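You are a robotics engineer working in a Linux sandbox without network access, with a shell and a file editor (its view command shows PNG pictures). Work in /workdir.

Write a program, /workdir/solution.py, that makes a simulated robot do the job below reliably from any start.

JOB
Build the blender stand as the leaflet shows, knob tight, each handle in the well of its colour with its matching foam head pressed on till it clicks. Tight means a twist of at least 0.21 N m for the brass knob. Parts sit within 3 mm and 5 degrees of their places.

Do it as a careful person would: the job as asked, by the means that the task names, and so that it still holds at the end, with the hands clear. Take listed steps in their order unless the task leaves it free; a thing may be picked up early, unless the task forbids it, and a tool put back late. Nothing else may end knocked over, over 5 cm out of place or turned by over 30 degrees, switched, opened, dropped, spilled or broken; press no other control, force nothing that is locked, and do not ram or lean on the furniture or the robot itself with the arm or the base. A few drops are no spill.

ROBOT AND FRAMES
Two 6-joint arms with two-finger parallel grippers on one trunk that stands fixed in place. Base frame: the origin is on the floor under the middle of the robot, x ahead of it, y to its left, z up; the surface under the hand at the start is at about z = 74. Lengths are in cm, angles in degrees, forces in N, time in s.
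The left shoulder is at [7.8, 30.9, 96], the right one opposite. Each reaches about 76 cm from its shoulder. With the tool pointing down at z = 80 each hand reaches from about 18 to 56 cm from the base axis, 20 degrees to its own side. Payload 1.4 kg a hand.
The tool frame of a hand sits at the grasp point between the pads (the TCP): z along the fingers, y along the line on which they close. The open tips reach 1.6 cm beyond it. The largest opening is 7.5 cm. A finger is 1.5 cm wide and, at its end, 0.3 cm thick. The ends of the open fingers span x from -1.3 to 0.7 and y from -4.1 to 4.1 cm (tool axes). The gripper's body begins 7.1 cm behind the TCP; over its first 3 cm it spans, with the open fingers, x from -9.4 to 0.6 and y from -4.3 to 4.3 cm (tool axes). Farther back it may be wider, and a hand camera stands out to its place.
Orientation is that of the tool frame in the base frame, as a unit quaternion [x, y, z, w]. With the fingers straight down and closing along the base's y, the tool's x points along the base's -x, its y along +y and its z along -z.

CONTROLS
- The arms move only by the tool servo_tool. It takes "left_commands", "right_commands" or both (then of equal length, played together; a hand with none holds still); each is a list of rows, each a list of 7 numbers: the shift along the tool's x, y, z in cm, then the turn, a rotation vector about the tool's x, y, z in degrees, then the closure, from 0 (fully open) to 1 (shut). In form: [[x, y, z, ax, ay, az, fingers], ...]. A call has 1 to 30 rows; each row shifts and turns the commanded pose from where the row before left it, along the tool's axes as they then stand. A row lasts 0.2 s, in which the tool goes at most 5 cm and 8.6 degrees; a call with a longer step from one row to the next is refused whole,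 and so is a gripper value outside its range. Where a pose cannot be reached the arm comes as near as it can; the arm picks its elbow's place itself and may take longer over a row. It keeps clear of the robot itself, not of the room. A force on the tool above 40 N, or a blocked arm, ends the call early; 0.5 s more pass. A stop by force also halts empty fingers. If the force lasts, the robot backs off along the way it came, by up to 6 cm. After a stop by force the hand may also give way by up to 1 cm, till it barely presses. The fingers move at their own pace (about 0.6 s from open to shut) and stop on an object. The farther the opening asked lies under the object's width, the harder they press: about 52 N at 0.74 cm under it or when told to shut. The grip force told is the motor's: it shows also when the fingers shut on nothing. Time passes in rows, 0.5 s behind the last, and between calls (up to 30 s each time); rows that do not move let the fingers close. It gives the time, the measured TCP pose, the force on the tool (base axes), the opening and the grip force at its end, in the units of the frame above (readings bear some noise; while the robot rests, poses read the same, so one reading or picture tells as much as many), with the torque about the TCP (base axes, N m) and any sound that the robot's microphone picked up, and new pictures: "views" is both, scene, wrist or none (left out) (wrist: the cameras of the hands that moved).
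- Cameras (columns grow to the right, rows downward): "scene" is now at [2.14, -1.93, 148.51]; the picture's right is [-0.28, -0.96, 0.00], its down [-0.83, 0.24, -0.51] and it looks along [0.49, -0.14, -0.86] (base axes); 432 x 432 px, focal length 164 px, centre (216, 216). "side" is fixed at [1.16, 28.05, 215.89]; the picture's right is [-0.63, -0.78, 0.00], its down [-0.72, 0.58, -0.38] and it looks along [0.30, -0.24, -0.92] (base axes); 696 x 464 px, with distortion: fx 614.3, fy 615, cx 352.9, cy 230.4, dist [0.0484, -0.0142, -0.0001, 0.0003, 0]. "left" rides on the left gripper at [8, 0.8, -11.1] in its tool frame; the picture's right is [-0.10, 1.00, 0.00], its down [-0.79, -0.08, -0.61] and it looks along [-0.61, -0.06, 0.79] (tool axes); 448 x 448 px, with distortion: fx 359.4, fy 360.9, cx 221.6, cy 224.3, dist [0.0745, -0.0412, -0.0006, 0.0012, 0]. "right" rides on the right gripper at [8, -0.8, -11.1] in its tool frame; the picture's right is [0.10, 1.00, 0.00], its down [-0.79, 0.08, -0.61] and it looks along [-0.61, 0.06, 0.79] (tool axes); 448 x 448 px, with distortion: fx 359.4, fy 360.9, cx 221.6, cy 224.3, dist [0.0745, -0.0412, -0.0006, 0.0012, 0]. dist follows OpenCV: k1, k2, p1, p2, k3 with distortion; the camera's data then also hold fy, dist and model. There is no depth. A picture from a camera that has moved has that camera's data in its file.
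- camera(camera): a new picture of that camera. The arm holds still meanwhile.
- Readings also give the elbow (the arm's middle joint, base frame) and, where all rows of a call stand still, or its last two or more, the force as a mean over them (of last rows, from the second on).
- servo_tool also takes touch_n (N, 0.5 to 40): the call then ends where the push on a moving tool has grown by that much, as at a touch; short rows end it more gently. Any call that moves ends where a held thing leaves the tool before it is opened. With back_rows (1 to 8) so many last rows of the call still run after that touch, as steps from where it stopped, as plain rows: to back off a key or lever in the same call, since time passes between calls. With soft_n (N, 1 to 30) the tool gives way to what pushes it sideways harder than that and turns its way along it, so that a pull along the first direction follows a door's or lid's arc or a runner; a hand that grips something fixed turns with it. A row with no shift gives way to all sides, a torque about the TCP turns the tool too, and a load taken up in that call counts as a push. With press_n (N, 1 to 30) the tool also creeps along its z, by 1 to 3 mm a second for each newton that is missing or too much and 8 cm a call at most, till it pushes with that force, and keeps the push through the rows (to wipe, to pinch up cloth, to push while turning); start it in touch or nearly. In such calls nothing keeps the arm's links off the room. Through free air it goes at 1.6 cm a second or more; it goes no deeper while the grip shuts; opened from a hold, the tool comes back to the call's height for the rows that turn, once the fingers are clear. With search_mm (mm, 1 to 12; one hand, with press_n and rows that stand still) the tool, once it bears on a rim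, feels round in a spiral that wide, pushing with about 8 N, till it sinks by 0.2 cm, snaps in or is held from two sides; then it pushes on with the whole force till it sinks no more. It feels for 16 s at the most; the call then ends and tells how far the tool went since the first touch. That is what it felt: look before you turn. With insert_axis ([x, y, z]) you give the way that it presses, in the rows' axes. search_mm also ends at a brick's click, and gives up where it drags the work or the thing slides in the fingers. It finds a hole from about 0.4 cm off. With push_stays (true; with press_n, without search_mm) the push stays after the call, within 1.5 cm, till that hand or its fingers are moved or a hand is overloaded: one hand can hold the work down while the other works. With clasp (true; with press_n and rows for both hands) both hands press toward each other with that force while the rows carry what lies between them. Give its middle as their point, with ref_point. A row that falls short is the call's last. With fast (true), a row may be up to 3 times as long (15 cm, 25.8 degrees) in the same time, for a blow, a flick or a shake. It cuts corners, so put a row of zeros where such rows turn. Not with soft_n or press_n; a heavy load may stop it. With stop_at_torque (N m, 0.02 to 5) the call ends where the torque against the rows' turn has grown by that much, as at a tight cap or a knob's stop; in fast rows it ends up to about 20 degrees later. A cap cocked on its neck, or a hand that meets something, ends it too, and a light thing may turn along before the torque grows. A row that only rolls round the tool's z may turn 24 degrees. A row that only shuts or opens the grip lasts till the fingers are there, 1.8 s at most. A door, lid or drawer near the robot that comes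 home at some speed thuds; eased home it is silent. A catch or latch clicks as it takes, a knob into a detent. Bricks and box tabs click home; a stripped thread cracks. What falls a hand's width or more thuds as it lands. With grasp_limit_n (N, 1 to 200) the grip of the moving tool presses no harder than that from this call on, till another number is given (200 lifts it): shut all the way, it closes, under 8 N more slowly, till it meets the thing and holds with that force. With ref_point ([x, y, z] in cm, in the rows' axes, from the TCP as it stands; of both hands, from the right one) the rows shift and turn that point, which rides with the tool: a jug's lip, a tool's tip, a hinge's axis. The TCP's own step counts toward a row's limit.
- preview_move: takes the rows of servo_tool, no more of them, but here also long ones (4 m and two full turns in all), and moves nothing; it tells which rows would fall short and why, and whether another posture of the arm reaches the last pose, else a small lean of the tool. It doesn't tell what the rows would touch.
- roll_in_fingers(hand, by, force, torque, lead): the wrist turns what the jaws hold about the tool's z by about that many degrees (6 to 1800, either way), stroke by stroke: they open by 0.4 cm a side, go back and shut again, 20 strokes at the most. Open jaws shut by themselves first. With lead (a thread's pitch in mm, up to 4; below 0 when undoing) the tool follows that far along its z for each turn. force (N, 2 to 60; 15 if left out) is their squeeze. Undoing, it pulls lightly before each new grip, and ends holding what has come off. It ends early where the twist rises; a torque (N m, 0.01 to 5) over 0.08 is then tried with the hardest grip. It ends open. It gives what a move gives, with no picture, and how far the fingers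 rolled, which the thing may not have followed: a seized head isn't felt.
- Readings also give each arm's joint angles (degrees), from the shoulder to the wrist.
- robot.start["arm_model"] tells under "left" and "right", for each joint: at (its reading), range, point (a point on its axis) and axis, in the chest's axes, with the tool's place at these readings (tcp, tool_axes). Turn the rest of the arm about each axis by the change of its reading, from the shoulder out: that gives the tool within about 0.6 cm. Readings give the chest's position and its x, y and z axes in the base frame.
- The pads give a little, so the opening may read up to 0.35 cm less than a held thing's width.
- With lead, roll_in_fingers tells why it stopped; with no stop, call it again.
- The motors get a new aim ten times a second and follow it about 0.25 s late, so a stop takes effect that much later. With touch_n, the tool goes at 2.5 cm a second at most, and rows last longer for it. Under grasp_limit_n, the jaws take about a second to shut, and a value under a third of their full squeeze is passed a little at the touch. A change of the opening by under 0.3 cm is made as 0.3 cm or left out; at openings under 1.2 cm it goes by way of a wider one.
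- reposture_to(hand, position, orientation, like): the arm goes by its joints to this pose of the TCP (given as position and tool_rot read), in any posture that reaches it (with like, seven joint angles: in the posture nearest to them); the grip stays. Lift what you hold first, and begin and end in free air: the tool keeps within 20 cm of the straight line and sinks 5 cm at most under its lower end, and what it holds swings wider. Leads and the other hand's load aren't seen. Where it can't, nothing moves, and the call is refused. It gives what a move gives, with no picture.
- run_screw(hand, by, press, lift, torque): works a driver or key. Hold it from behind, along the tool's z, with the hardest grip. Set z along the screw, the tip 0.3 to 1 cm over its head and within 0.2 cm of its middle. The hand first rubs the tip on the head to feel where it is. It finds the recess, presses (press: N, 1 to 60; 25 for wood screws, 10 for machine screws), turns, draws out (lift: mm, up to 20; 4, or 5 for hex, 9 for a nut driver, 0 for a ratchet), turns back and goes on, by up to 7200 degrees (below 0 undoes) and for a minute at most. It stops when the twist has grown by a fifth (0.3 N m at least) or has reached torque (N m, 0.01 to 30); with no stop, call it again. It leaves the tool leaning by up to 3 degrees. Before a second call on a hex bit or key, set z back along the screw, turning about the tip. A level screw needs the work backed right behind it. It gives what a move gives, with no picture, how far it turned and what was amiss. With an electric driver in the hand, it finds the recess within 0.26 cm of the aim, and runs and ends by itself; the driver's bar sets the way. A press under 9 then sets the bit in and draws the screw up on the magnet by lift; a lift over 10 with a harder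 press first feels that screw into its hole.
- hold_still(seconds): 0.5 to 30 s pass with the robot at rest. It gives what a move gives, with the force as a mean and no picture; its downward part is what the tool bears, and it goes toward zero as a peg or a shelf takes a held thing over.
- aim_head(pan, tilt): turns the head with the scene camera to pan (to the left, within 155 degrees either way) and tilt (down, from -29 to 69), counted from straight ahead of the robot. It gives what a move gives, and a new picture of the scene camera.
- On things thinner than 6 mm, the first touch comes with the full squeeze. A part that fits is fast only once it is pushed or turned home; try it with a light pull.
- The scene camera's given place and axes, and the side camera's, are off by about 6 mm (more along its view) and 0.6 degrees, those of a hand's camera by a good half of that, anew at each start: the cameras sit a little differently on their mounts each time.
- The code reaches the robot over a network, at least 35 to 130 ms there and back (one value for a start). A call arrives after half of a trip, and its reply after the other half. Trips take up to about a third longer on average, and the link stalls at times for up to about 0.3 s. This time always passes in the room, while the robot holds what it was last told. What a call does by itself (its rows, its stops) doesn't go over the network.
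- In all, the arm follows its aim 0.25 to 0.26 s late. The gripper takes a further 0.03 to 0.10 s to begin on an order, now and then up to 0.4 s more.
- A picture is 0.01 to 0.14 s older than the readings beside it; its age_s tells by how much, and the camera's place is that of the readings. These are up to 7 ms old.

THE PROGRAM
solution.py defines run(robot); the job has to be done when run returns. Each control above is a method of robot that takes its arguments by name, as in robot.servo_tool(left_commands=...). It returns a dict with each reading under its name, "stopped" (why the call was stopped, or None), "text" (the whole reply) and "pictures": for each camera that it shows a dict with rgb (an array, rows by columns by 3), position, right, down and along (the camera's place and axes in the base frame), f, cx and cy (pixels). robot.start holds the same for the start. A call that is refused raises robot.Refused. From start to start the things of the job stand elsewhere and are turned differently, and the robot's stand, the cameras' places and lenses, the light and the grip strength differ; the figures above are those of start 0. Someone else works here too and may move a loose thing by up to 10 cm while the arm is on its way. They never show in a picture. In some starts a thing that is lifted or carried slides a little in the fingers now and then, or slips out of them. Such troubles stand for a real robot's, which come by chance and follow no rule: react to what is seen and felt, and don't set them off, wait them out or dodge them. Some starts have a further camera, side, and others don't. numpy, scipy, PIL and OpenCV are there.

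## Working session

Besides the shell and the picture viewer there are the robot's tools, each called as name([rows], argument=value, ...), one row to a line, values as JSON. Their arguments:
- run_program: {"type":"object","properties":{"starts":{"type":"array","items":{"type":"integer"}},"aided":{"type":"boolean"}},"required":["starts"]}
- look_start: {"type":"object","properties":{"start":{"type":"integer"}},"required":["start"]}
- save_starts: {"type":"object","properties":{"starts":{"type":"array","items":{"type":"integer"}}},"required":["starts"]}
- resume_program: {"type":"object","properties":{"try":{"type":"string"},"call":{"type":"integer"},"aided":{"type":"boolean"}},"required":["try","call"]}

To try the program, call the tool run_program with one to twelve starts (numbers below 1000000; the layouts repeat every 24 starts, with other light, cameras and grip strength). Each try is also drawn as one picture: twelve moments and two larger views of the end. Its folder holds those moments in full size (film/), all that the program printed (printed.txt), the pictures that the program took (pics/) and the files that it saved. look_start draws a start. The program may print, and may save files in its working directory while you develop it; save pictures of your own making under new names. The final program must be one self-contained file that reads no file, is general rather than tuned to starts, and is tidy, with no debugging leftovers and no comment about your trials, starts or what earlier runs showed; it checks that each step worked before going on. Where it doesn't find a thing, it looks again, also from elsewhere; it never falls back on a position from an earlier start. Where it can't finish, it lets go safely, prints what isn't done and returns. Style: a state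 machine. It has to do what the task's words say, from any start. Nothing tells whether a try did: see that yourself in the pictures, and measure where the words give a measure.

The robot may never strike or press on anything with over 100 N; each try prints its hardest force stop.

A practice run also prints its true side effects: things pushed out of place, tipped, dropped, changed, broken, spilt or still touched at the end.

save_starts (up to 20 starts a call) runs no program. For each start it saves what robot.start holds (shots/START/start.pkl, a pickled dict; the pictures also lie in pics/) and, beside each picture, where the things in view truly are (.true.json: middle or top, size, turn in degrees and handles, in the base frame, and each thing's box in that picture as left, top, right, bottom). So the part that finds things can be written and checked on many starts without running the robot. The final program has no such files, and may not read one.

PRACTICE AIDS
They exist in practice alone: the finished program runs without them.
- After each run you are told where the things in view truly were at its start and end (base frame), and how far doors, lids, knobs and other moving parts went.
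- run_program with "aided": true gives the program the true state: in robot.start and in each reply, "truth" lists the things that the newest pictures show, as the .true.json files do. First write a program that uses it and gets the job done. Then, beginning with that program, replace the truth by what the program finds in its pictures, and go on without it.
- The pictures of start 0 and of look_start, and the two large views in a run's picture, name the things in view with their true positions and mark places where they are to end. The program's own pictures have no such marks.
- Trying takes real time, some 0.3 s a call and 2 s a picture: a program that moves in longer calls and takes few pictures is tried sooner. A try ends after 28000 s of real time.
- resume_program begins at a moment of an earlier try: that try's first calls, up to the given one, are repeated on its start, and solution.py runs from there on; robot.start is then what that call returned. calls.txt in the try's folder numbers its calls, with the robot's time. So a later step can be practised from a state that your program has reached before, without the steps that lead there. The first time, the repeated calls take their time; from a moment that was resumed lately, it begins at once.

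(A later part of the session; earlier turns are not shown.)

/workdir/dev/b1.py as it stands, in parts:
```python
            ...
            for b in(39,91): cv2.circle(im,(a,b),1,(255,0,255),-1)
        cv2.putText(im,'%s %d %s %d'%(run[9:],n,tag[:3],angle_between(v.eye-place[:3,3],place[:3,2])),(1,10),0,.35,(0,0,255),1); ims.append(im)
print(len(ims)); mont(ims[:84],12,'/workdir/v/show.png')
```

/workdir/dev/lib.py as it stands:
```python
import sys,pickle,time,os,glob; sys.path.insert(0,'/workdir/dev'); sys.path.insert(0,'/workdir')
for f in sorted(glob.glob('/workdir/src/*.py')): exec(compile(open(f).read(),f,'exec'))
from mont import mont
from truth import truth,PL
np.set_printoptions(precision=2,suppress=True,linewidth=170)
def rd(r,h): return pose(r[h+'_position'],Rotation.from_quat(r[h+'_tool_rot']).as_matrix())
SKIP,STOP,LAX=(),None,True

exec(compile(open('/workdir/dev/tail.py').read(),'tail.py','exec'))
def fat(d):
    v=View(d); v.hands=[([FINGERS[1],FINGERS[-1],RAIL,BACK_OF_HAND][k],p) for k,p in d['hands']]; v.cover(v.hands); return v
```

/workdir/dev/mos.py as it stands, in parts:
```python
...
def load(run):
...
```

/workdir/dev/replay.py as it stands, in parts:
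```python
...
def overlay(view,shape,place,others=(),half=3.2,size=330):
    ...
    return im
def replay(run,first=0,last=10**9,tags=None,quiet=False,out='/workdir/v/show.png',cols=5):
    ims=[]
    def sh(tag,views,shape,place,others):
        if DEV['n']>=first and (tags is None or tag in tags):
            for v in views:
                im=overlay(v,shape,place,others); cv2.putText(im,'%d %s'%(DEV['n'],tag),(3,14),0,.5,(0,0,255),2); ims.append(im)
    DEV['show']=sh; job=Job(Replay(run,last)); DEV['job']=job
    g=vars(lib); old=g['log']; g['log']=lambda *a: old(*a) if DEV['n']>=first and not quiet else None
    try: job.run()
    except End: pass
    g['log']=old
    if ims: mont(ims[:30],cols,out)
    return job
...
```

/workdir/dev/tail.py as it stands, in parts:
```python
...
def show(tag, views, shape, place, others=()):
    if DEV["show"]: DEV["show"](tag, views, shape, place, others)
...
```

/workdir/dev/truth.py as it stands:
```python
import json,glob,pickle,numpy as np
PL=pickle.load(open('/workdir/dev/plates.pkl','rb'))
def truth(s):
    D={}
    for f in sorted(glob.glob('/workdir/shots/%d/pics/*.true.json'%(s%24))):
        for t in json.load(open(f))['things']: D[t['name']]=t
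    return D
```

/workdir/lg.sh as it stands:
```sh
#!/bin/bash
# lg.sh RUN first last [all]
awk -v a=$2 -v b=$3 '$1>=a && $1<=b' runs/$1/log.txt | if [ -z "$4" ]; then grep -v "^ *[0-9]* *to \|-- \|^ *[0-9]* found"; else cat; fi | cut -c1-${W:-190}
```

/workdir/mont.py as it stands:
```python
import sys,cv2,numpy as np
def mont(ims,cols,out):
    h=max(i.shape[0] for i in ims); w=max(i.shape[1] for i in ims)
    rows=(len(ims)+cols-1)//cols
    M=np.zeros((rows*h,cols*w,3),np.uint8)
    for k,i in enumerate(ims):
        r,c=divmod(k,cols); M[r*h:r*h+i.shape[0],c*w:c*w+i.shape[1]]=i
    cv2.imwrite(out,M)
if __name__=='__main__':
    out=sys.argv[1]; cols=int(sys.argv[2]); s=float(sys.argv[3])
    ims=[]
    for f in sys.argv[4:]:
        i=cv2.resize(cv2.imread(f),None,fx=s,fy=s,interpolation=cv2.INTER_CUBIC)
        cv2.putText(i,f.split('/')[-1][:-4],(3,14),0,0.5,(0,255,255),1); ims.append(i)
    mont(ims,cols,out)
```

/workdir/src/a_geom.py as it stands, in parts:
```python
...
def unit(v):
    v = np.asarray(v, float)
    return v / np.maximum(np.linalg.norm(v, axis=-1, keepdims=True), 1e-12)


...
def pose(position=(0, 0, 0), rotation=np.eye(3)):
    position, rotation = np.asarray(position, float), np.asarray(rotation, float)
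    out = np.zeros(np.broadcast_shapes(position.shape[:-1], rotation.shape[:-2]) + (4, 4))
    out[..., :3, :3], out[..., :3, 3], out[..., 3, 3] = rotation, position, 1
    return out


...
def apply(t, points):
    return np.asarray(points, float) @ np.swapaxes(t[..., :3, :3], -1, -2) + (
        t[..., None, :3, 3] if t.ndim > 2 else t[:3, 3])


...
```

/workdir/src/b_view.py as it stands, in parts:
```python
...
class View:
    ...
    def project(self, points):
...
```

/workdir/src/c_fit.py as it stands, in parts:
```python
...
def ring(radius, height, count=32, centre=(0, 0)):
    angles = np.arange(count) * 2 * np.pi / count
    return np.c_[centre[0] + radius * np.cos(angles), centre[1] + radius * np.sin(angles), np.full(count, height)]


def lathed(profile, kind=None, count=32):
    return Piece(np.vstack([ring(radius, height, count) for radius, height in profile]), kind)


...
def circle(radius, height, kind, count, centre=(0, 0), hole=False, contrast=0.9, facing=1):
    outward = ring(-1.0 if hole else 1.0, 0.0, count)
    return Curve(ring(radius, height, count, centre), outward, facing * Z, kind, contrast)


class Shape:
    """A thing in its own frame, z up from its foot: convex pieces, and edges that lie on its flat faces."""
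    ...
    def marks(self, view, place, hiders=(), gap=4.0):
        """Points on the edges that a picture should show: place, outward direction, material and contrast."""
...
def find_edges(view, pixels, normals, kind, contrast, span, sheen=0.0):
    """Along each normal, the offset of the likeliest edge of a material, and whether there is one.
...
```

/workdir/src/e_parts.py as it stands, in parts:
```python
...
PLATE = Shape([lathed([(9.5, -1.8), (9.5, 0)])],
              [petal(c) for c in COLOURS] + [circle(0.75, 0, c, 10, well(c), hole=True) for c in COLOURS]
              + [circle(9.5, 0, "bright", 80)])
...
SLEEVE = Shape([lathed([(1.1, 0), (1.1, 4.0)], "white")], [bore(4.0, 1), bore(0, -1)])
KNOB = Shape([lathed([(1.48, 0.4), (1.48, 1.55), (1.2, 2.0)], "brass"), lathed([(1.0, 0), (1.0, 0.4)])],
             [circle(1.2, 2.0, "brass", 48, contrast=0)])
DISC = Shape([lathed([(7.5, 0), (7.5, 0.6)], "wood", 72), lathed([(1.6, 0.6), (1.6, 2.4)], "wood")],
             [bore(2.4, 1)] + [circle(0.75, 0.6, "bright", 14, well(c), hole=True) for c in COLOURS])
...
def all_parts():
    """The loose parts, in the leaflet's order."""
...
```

```bash
cd /workdir/dev && cat > sh.py <<'E'
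"""sh.py pkl run n1,n2,... : overlays of dumped fits"""
from replay import *
a=sys.argv; D=pickle.load(open('/workdir/'+a[1],'rb')); P=all_parts(); ims=[]
for spec in a[2:]:
    r,ns=spec.split(':'); ns=[int(x) for x in ns.split(',')]
    for run,n,tag,name,views,place,plate in D:
        if run.endswith('start'+r) and n in ns:
            for d in views:
                im=overlay(fat(d),P[name].shape,place,size=300); cv2.putText(im,'%s %d %s'%(r,n,tag),(3,14),0,.5,(0,0,255),2); ims.append(im)
mont(ims[:30],6,'/workdir/v/show.png')
E
python sh.py d16b.pkl 0:972,1020,1084,1257,1073,1076,1079,936,924,933,1061,1201; grep -h "hover" ../runs/016_*/log.txt | awk '$7<0.7' | head -20; grep -n "isn't where" ../runs/016_*/log.txt | cut -c1-100
```

```text
1257 hover [0.00 0.00 0.00] share 0.00 0
 410 hover [0.44 0.16 0.07] share 0.66 44
 519 hover [0.06 -0.16 0.03] share 0.46 37
 343 hover [0.40 -0.18 -0.02] share 0.33 21
 353 hover [0.40 -0.11 0.01] share 0.67 44
 462 hover [0.38 0.01 0.05] share 0.42 31
 471 hover [0.34 0.11 0.05] share 0.56 45
 412 hover [0.05 0.14 0.06] share 0.67 49
 462 hover [0.27 0.10 0.04] share 0.56 42
 561 hover [0.33 -0.29 0.03] share 0.68 50
 669 hover [0.19 0.04 0.06] share 0.61 46
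 756 hover [-0.07 0.03 0.05] share 0.67 49
 913 hover [0.17 -0.12 0.07] share 0.61 28
1229 hover [0.00 0.00 0.00] share 0.00 0
1431 hover [0.00 0.05 0.05] share 0.67 32
1496 hover [0.44 -0.66 0.13] share 0.42 21
1023 hover [0.60 -0.56 0.07] share 0.49 24
1108 hover [0.45 -0.23 0.08] share 0.43 21
1116 hover [-0.02 0.10 0.08] share 0.64 32
1162 hover [0.83 -0.69 0.08] share 0.51 24
../runs/016_start0/log.txt:1110:1257 PRINT Trouble: the pink head isn't where it was.
../runs/016_start18/log.txt:236: 343 PRINT Trouble: the teal handle isn't where it was.
../runs/016_start18/log.txt:363: 462 PRINT Trouble: the blue handle isn't where it was.
../runs/016_start4/log.txt:1161:1229 PRINT Trouble: the orange head isn't where it was.
../runs/016_start4/log.txt:1440:1496 PRINT Trouble: the blue head isn't where it was.
../runs/016_start9/log.txt:1055:1108 PRINT Trouble: the green head isn't where it was.
../runs/016_start9/log.txt:1218:1246 PRINT Trouble: the purple head isn't where it was.
../runs/016_start9/log.txt:1432:1446 PRINT Trouble: the red head isn't where it was.
```

View /workdir/v/show.png

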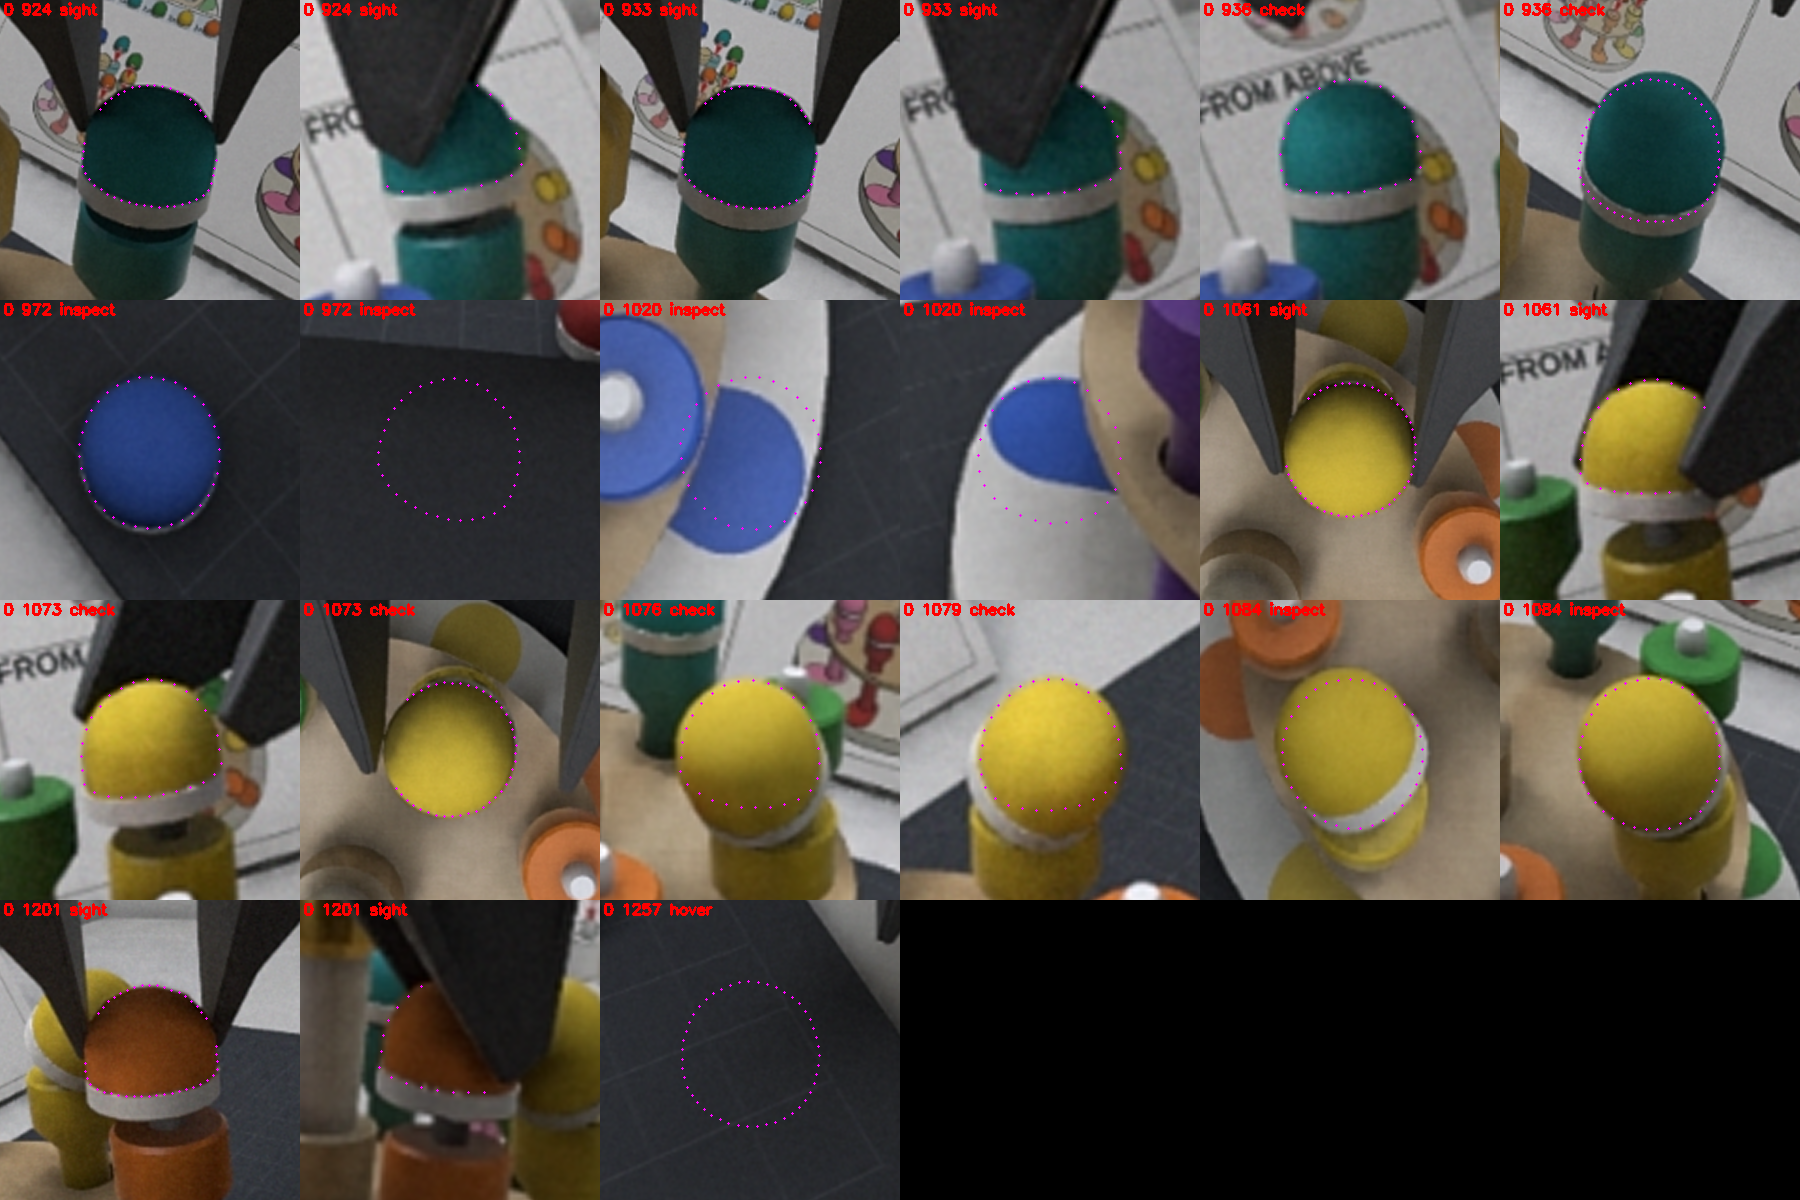

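```bash
cd /workdir && for x in "0 1049 1061" "0 1191 1201" "4 853 863" "4 955 965" "4 1000 1011" "13 836 845" "13 993 1003"; do set -- $x; echo "== $x"; W=150 ./lg.sh 016_start$1 $2 $3 all | grep -v "slid\|^ *[0-9]* --\|observer\|put" | sed 's/ T \[[^]]*\]//; s/ share.* at / at /'; done
```

```text
== 0 1049 1061
1049   handle [-0.02 0.04 0.25 0.15 -0.97 -35.31] 0.95 20
1049   sight: change [0.19 0.23 -0.06 1.37 -7.51 0.45] at [0.39 0.49 1.99 1.67 -7.41 0.52] [0.10 0.10]
1050    to 1.76 [-0.08 -0.02 -0.01 -0.48 0.22 0.04] F [-3.79 0.47 0.54] rise 1.75
1051    to 1.53 [0.06 0.25 0.09 0.34 0.01 -0.08] F [-1.22 0.80 2.05] rise 1.62
1052    to 1.30 [0.02 0.08 -0.07 0.17 0.11 -0.12] F [0.09 0.64 2.00] rise 1.23
1053   handle [-0.03 0.04 0.25 -0.02 -1.56 -35.31] 0.95 19
1053   sight: change [-0.24 0.04 0.11 2.83 -2.24 0.39] at [-0.13 0.17 1.33 3.04 -2.16 0.27] [0.10 0.10]
1054    to 1.09 [-0.07 0.00 0.01 0.17 0.09 0.20] F [-8.38 0.40 0.71] rise 1.09
1055    to 0.84 [0.00 0.14 0.03 0.16 0.14 0.17] F [-10.47 0.75 0.95] rise 0.87
1056    to 0.59 [-0.01 0.13 0.21 0.12 0.41 0.05] F [-3.57 0.60 2.73] rise 0.81
1057    to 0.34 [-0.09 0.13 0.43 0.07 1.15 -0.31] F [-1.33 0.24 3.99] rise 0.82
1058    to 0.10 [-0.31 0.13 0.66 0.25 2.46 -1.00] F [9.08 -1.26 4.17] rise 0.80
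1059    to -0.15 [-0.31 0.14 0.83 0.24 2.44 -0.97] F [-0.33 -1.24 4.94] rise 0.74
1060    to -0.40 [-0.36 0.15 1.06 0.31 2.75 -1.16] F [3.77 -1.32 7.59] rise 0.78
1061   handle [-0.01 0.05 0.18 -0.60 -0.82 -35.30] 0.90 19
1061   sight: change [0.12 0.05 0.17 1.97 1.47 0.26] at [-0.28 0.07 0.90 2.36 4.24 -0.94] [0.10 0.10]
== 0 1191 1201
1191   handle [0.05 -0.12 0.21 -1.14 -0.94 -14.91] 0.91 78
1191   sight: change [-0.10 0.07 0.02 0.86 0.05 0.17] at [-0.18 0.12 1.94 0.77 0.20 0.32] [0.10 0.10]
1192    to 1.73 [-0.10 0.08 -0.10 -0.09 0.13 0.32] F [4.30 -5.99 -0.82] rise 1.63
1193    to 1.51 [-0.09 0.03 -0.06 -0.26 0.09 -0.03] F [2.36 -3.77 1.12] rise 1.46
1194    to 1.30 [-0.07 0.09 -0.06 -0.29 0.02 -0.09] F [1.57 -2.38 1.88] rise 1.24
1195   handle [0.05 -0.13 0.21 -1.28 -1.26 -14.91] 0.89 71
1195   sight: change [-0.01 0.02 -0.03 -0.08 0.44 -0.30] at [-0.05 0.08 1.20 -0.36 0.48 -0.39] [0.10 0.10]
1196    to 0.97 [-0.02 0.08 0.02 0.01 -0.22 -0.03] F [-5.54 6.69 0.40] rise 0.99
1197    to 0.74 [0.05 0.05 0.11 0.00 -0.23 0.01] F [-2.67 3.54 1.55] rise 0.85
1198    to 0.52 [0.02 -0.07 0.21 -0.16 -0.26 0.01] F [-2.23 3.16 2.79] rise 0.75
1199    to 0.29 [0.10 -0.16 0.41 -0.36 -0.28 0.08] F [-3.92 4.72 4.10] rise 0.75
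1200    to 0.06 [0.11 -0.20 0.58 -0.44 -0.32 0.08] F [-1.98 2.50 7.75] rise 0.77
1201   handle [0.05 -0.03 0.22 0.49 0.23 -14.91] 0.93 65
1201   sight: change [0.19 0.04 0.16 1.04 -0.29 -0.19] at [0.22 0.05 0.79 0.56 -0.62 -0.11] [0.10 0.10]
== 4 853 863
 853   handle [-0.05 -0.13 0.16 -1.54 -1.06 -159.27] 0.95 57
 853   sight: change [-0.05 0.09 -0.10 -0.43 0.17 -0.23] at [-0.13 0.16 2.04 -0.47 0.12 -0.63] [4.00 0.10]
 854    to 1.80 [-0.08 0.06 -0.10 -0.19 0.09 0.04] F [5.36 3.20 0.01] rise 1.70
 855    to 1.55 [-0.03 0.01 -0.01 -0.15 0.03 -0.00] F [6.62 3.57 0.90] rise 1.54
 856    to 1.30 [0.01 -0.00 -0.04 -0.11 -0.06 0.03] F [4.25 2.90 1.06] rise 1.26
 857   handle [-0.05 -0.10 0.15 -1.72 -0.58 -159.27] 0.93 52
 857   sight: change [-0.04 -0.10 -0.08 -1.71 -0.15 0.44] at [-0.06 -0.09 1.18 -1.83 -0.21 0.48] [4.00 0.10]
 858    to 0.95 [-0.02 -0.11 0.01 -0.35 0.24 0.30] F [6.62 3.55 -1.00] rise 0.96
 859    to 0.73 [0.00 0.06 0.10 -0.05 0.08 0.11] F [6.48 2.82 0.86] rise 0.82
 860    to 0.50 [0.08 0.09 0.20 0.32 -0.20 0.10] F [7.02 3.69 4.87] rise 0.76
 861    to 0.28 [0.06 0.12 0.34 0.53 -0.17 -0.01] F [-5.15 -2.20 4.96] rise 0.68
 862    to 0.05 [0.05 0.14 0.52 0.57 -0.13 -0.02] F [-4.94 -1.73 7.59] rise 0.69
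 863   handle [-0.05 -0.07 0.11 -2.66 -2.03 -159.26] 0.94 49
 863   sight: change [0.09 0.12 0.24 0.92 -1.39 -0.06] at [0.13 0.08 0.85 1.54 -1.49 -0.07] [0.10 0.10]
== 4 955 965
 955   handle [-0.14 0.17 0.16 0.69 1.87 0.02] 0.76 48
 955   sight: change [-0.08 -0.33 -0.02 -3.36 1.83 -0.33] at [-0.07 -0.57 2.40 -4.04 1.58 -0.16] [0.10 0.10]
 956    to 2.13 [0.08 -0.15 0.15 -0.21 -0.23 -0.27] F [-9.70 7.31 -2.06] rise 2.28
 957    to 1.85 [-0.05 0.03 0.08 0.35 -0.18 -0.22] F [-2.57 2.76 0.65] rise 1.93
 958    to 1.58 [0.18 0.07 0.10 0.10 -0.24 0.04] F [2.61 -2.16 1.83] rise 1.68
 959    to 1.30 [0.06 0.02 0.08 0.18 -0.22 -0.14] F [1.81 -1.28 1.16] rise 1.38
 960   handle [-0.13 0.17 0.17 0.74 1.93 0.02] 0.86 43
 960   sight: change [0.01 0.14 0.00 0.01 2.75 0.23] at [0.06 0.17 1.36 0.19 2.53 0.10] [0.10 0.10]
 961    to 1.14 [-0.05 -0.04 -0.19 0.14 0.15 -0.37] F [8.54 -5.89 0.79] rise 0.96
 962    to 0.92 [0.05 -0.11 0.02 -0.14 -0.10 -0.23] F [9.82 -7.18 1.91] rise 0.95
 963    to 0.70 [0.08 -0.13 0.22 -0.35 -0.25 -0.30] F [9.05 -6.82 2.45] rise 0.93
 964    to 0.48 [0.15 -0.15 0.34 -0.71 -0.46 -0.13] F [5.52 -4.63 5.11] rise 0.89
 965   handle [-0.13 0.16 0.11 1.54 2.54 0.03] 0.84 42
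 965   sight: change [-0.00 -0.08 0.02 -1.04 0.89 0.50] at [0.12 -0.10 0.91 -1.76 0.42 0.36] [0.10 0.10]
== 4 1000 1011
1000    to 2.49 [-0.09 0.18 -0.04 0.28 0.42 -0.10] F [-8.62 -3.06 -0.52] rise 2.45
1001    to 2.20 [-0.09 0.09 0.07 0.18 0.34 -0.04] F [-2.56 -0.79 1.77] rise 2.27
1002   handle [0.02 -0.13 -0.00 -1.25 -0.49 -69.87] 0.72 33
1002   sight: change [0.09 0.18 0.10 0.91 -3.48 0.22] at [-0.07 0.30 2.37 1.08 -3.14 0.18] [0.10 0.10]
1003    to 2.10 [0.04 -0.02 0.14 -0.24 -0.16 0.17] F [-8.42 -3.69 -0.96] rise 2.24
1004    to 1.83 [-0.02 -0.06 0.00 -0.32 0.25 0.13] F [-2.00 -0.82 1.99] rise 1.83
1005    to 1.57 [0.02 -0.05 0.07 -0.37 0.17 0.09] F [0.00 -0.51 2.18] rise 1.64
1006    to 1.30 [0.02 -0.03 0.02 -0.33 0.21 0.10] F [-0.37 -1.07 2.26] rise 1.33
1007   handle [0.02 -0.13 -0.03 -1.69 -0.52 -69.86] 0.74 31
1007   sight: change [-0.08 -0.17 -0.02 0.72 0.72 0.67] at [-0.12 -0.18 1.32 0.40 0.95 0.77] [0.10 0.10]
1008    to 1.09 [-0.01 -0.00 0.06 -0.36 0.34 -0.03] F [7.86 1.99 2.41] rise 1.15
1009    to 0.84 [-0.04 -0.08 0.17 -0.39 0.21 -0.08] F [-0.79 -0.81 4.16] rise 1.06
1010    to 0.59 [0.01 -0.10 0.36 -0.47 0.15 -0.18] F [2.08 0.20 9.44] rise 1.11
1011   handle [0.03 -0.12 -0.09 -3.25 -0.40 -69.84] 0.80 32
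1011   sight: change [-0.00 -0.00 0.09 -0.84 -0.46 0.37] at [-0.20 -0.08 1.10 -1.36 -0.36 0.19] [0.10 0.10]
== 13 836 845
 836    to 2.38 [0.05 -0.37 -0.17 -0.22 -0.19 -0.11] F [-9.03 -2.48 -0.20] rise 2.21
 837    to 2.20 [0.05 -0.24 -0.15 -0.19 -0.22 -0.11] F [-7.28 -1.88 0.25] rise 2.05
 838   handle [0.08 0.03 0.16 -0.10 0.40 -39.73] 0.89 42
 838   sight: change [0.16 -0.07 -0.18 1.55 -1.76 0.48] at [0.11 -0.40 1.71 1.35 -1.98 0.38] [0.10 0.10]
 839    to 1.50 [-0.09 -0.30 -0.05 -0.13 -0.16 0.33] F [-10.15 -2.51 -1.00] rise 1.45
 840    to 1.30 [0.11 0.03 -0.12 -0.07 -0.29 0.33] F [-4.56 -1.54 0.50] rise 1.18
 841   handle [0.09 0.03 0.13 -0.09 0.99 -39.73] 0.95 40
 841   sight: change [0.10 0.02 -0.05 2.55 -0.65 -0.46] at [0.11 0.04 1.15 2.45 -0.90 -0.15] [0.10 0.10]
 842    to 0.93 [-0.09 -0.04 -0.04 -0.25 -0.07 -0.21] F [-10.46 -2.82 -0.59] rise 0.89
 843    to 0.71 [0.07 0.18 0.14 0.14 -0.24 -0.23] F [-4.03 -1.45 3.78] rise 0.88
 844    to 0.49 [0.04 0.21 0.31 0.57 0.05 -0.35] F [8.11 0.40 9.63] rise 0.97
 845   handle [0.08 0.02 0.12 -0.19 0.33 -39.74] 0.95 36
 845   sight: change [-0.09 0.07 0.08 0.90 2.09 0.66] at [0.03 0.30 0.90 1.49 2.11 0.33] [0.10 0.10]
== 13 993 1003
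 995    to 2.20 [0.15 -0.49 -0.21 0.06 -0.53 0.02] F [10.07 7.82 0.29] rise 1.99
 996   handle [0.11 0.01 0.10 -0.35 -0.60 -14.93] 0.94 32
 996   sight: change [-0.13 -0.09 -0.04 -0.53 1.40 -0.13] at [-0.05 -0.57 1.85 -0.50 0.85 -0.19] [0.10 0.10]
 997    to 1.57 [-0.02 -0.34 -0.07 -0.11 -0.36 -0.18] F [9.13 7.39 -0.19] rise 1.51
 998    to 1.30 [-0.01 -0.13 -0.05 -0.08 -0.32 0.03] F [10.16 7.33 -0.16] rise 1.25
 999   handle [0.12 0.03 0.13 -1.43 -1.31 -14.93] 0.93 37
 999   sight: change [-0.00 0.01 -0.02 0.67 0.27 0.20] at [-0.14 -0.24 1.20 0.59 -0.06 0.24] [0.10 0.10]
1000    to 0.97 [-0.11 -0.25 0.18 -0.49 0.05 0.15] F [7.16 5.45 0.91] rise 1.15
1001    to 0.74 [-0.18 -0.29 0.30 -0.83 0.28 0.01] F [4.32 2.90 3.42] rise 1.07
1002    to 0.51 [-0.22 -0.37 0.41 -1.41 0.48 -0.17] F [2.07 1.78 6.45] rise 1.02
1003   handle [0.13 0.02 0.16 -0.75 -0.47 -14.92] 0.89 33
1003   sight: change [0.06 -0.00 0.24 1.01 -0.05 -0.58] at [-0.09 -0.21 1.13 -0.67 0.58 -0.65] [0.10 0.10]
```

```bash
cd /workdir/dev && python -c "
import json,glob
d=json.load(open('/workdir/shots/4/pics/000_scene.true.json'))
for t in d: print({k:v for k,v in t.items() if k not in('box',)})
" | cut -c1-200 | tail -7; cat > slim.py <<'E'
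import pickle
out=[]
for f in ('/workdir/d16a.pkl','/workdir/d16b.pkl'):
    out+=[x for x in pickle.load(open(f,'rb')) if x[3].split()[-1] in('head','handle')]
pickle.dump([x for x in out if 'head' in x[3]],open('/workdir/dhead.pkl','wb'))
pickle.dump([x for x in out if 'handle' in x[3]],open('/workdir/dhandle.pkl','wb'))
E
python slim.py; cat > big.py <<'E'
from replay import *
a=sys.argv; D=pickle.load(open('/workdir/'+a[1],'rb')); P=all_parts(); ims=[]
for spec in a[2:]:
    r,ns=spec.split(':'); ns=[int(x) for x in ns.split(',')]
    for run,n,tag,name,views,place,plate in D:
        if run.endswith('start'+r) and n in ns:
            for d in views:
                v=fat(d); top=place@pose((6.9 if 'handle' in name else 0.6)*Z)
                im=overlay(v,Shape([lathed([(1,-1),(1,1)])]),top,half=2.2,size=450)
                c=top[:3,3]; px=v.project(c); k=450/2/(2.2*v.focal[0]/np.linalg.norm(c-v.eye))
                rings=[(1.26,7.7),(1.26,6.3),(.68,5.5),(.38,8.5)] if 'handle' in name else [(1.44,0),(1.44,.5)]
                for rr,h in rings:
                    for q in 225-k*(v.project(apply(place,ring(rr,h,40)))-px): cv2.circle(im,tuple(np.rint(q).astype(int).tolist()),1,(255,0,255),-1)
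                cv2.putText(im,'%s %d %s'%(r,n,tag),(3,14),0,.5,(0,0,255),2); ims.append(im)
mont(ims[:12],4,'/workdir/v/show.png')
E
grep -h "held \[\|check .* handle" ../runs/016_start13/log.txt | sed -n 5,14p | cut -c1-60; python big.py dhead.pkl 4:1165,1164,1176,1207,1269 13:1125
```

```text
 369 held [0.00 -0.15 0.13 1.01 -0.23 0.51] share 0.91 53 ga
 400 -- check teal handle
 401 check teal handle [0.06 0.02 0.19] slope 0.21 yaw -39.7
 416 held [-0.18 -0.15 0.26 -0.10 -0.45 -0.20] share 0.90 62
 456 -- check green handle
 457 check green handle [0.07 -0.03 0.21] slope 0.60 yaw 19.
 472 held [-0.07 -0.07 0.14 -0.55 -0.20 0.01] share 0.87 62 
 509 -- check blue handle
 510 check blue handle [0.08 0.01 0.17] slope 0.22 yaw -14.9
 525 held [0.37 -0.40 0.10 -2.01 -1.51 -0.02] share 0.99 76 Traceback (most recent call last):
  File "<string>", line 4, in <module>
    for t in d: print({k:v for k,v in t.items() if k not in('box',)})
                                      ^^^^^^^
AttributeError: 'str' object has no attribute 'items'
```

View /workdir/v/show.png

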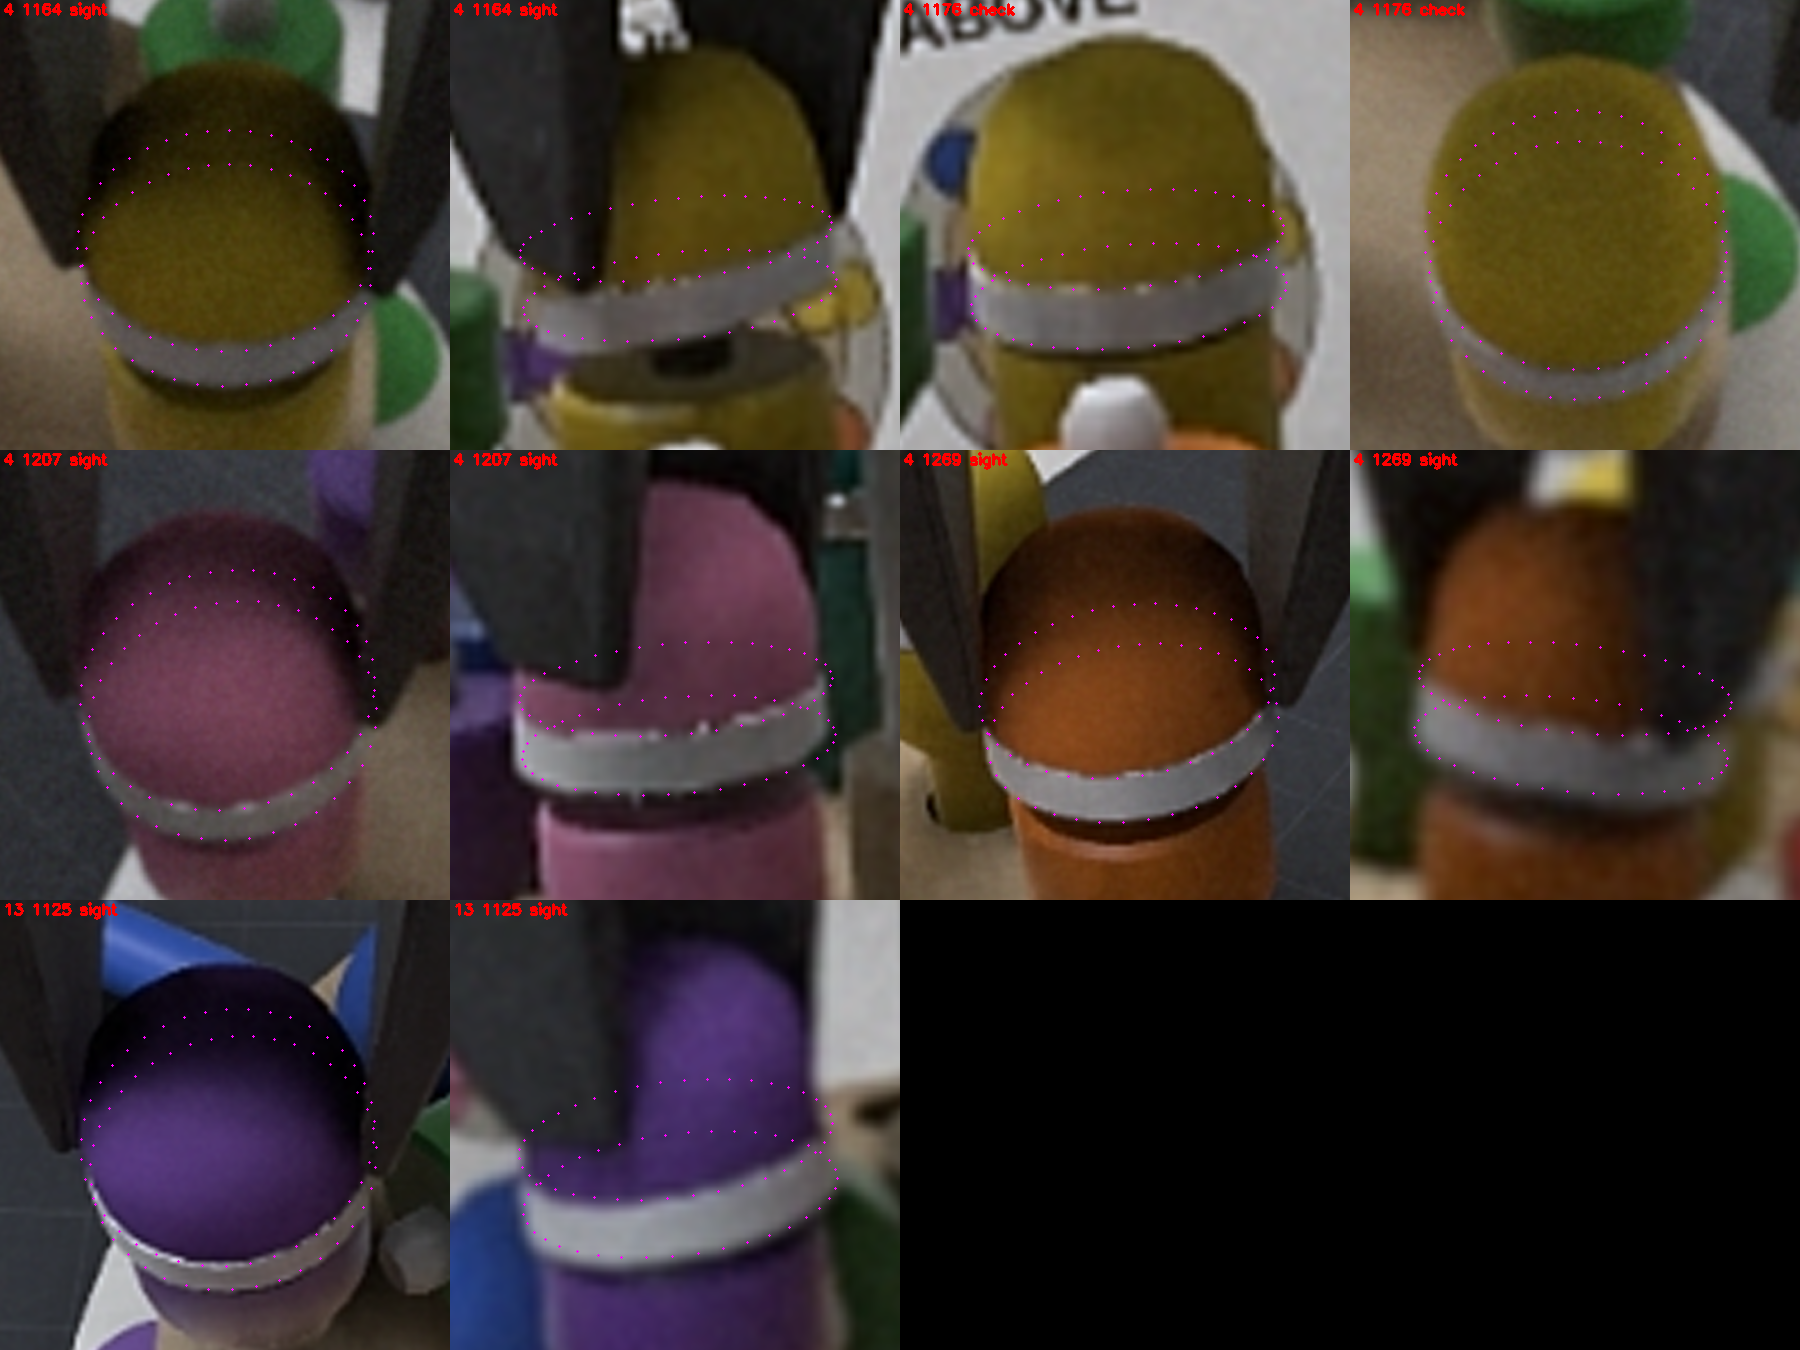

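```bash
cd /workdir/dev && python -c "
import json,glob
d=json.load(open('/workdir/shots/4/pics/000_scene.true.json'))
for t in d['things']: print({k:v for k,v in t.items() if k not in('box',)})
" | cut -c1-200 | tail -7; cat > t11.py <<'E'
from lib import *
import lib
D=pickle.load(open('/workdir/dhandle.pkl','rb')); P=all_parts()
from collections import defaultdict
for tagset in (('held',),('inspect',),('sight',),('check',)):
  R=defaultdict(list)
  for run,n,tag,name,views,place,plate in D:
    if tag not in tagset or run[-2:] in ('18','t9'): continue
    sh=P[name].shape; vs=[fat(d) for d in views]
    hid=[(DISC,plate@pose(3.4*Z)),(PLATE,plate),(KNOB,plate@pose(9.8*Z)),(SLEEVE,plate@pose(5.8*Z))]
    for v in vs:
        k=v.focal[0]/np.linalg.norm(place[:3,3]+5*Z-v.eye)
        for pts,out,kind,con in sh.marks(v,place,v.hands+hid):
            px=v.project(apply(place,pts)); nr=unit(v.project(apply(place,pts+.01*out))-px)
            off,ok=find_edges(v,px,nr,kind,con,4,sh.sheen*k)
            for p,o,f in zip(pts[ok],out[ok],off[ok]):
                key=('foot' if p[2]<.2 and o[2]<-.4 else 'shaft' if p[2]<5.4 else 'cone' if p[2]<6.25 else 'top' if p[2]>7.55 and o[2]>.4 else 'under' if o[2]<-.4 else 'collar')
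                R[key].append(f/k)
  print(tagset,{k:(round(float(np.median(x)),3),len(x)) for k,x in sorted(R.items())})
E
python t11.py; python big.py dhandle.pkl 13:369,401,416,457,472,510 0:603
```

```text
{'name': 'purple blender handle', 'centre': [25.3, 10.4, 79.0], 'size': [2.6, 2.5, 8.5], 'yaw': -48.0, 'tilt': 0, 'foot_top_z': [74.8, 83.3]}
{'name': 'pink blender handle', 'centre': [40.0, 23.7, 79.0], 'size': [2.6, 2.5, 8.5], 'yaw': -90.0, 'tilt': 0, 'foot_top_z': [74.8, 83.3]}
{'name': 'brass knob', 'centre': [49.9, 5.7, 75.8], 'size': [3.0, 3.0, 2.0], 'yaw': -74.0, 'tilt': 0, 'foot_top_z': [74.8, 76.8]}
{'name': 'red foam head', 'centre': [38.7, -40.0, 75.9], 'size': [2.8, 2.8, 2.3], 'yaw': 60.0, 'tilt': 0, 'foot_top_z': [74.8, 77.1]}
{'name': 'orange foam head', 'centre': [26.5, -23.9, 75.9], 'size': [2.8, 2.8, 2.3], 'yaw': -85.0, 'tilt': 0, 'foot_top_z': [74.8, 77.1]}
{'name': 'yellow foam head', 'centre': [38.5, -32.2, 75.9], 'size': [2.8, 2.8, 2.3], 'yaw': 63.0, 'tilt': 0, 'foot_top_z': [74.8, 77.1]}
{'name': 'green foam head', 'centre': [42.6, -19.7, 75.9], 'size': [2.8, 2.8, 2.3], 'yaw': 29.0, 'tilt': 0, 'foot_top_z': [74.8, 77.1]}
('held',) {'collar': (0.025, 9), 'cone': (0.002, 174), 'foot': (-0.003, 169), 'shaft': (0.006, 1182), 'top': (0.002, 230), 'under': (0.008, 57)}
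('inspect',) {'collar': (0.028, 962), 'cone': (0.02, 116), 'foot': (-0.023, 120), 'shaft': (-0.0, 1002), 'top': (0.022, 214), 'under': (-0.004, 46)}
('sight',) {'collar': (0.008, 398), 'cone': (0.005, 679), 'foot': (0.016, 609), 'shaft': (0.0, 4163), 'top': (0.015, 559), 'under': (0.017, 115)}
('check',) {'collar': (0.021, 643), 'cone': (0.023, 284), 'shaft': (-0.004, 530), 'top': (0.014, 449), 'under': (0.023, 86)}
```

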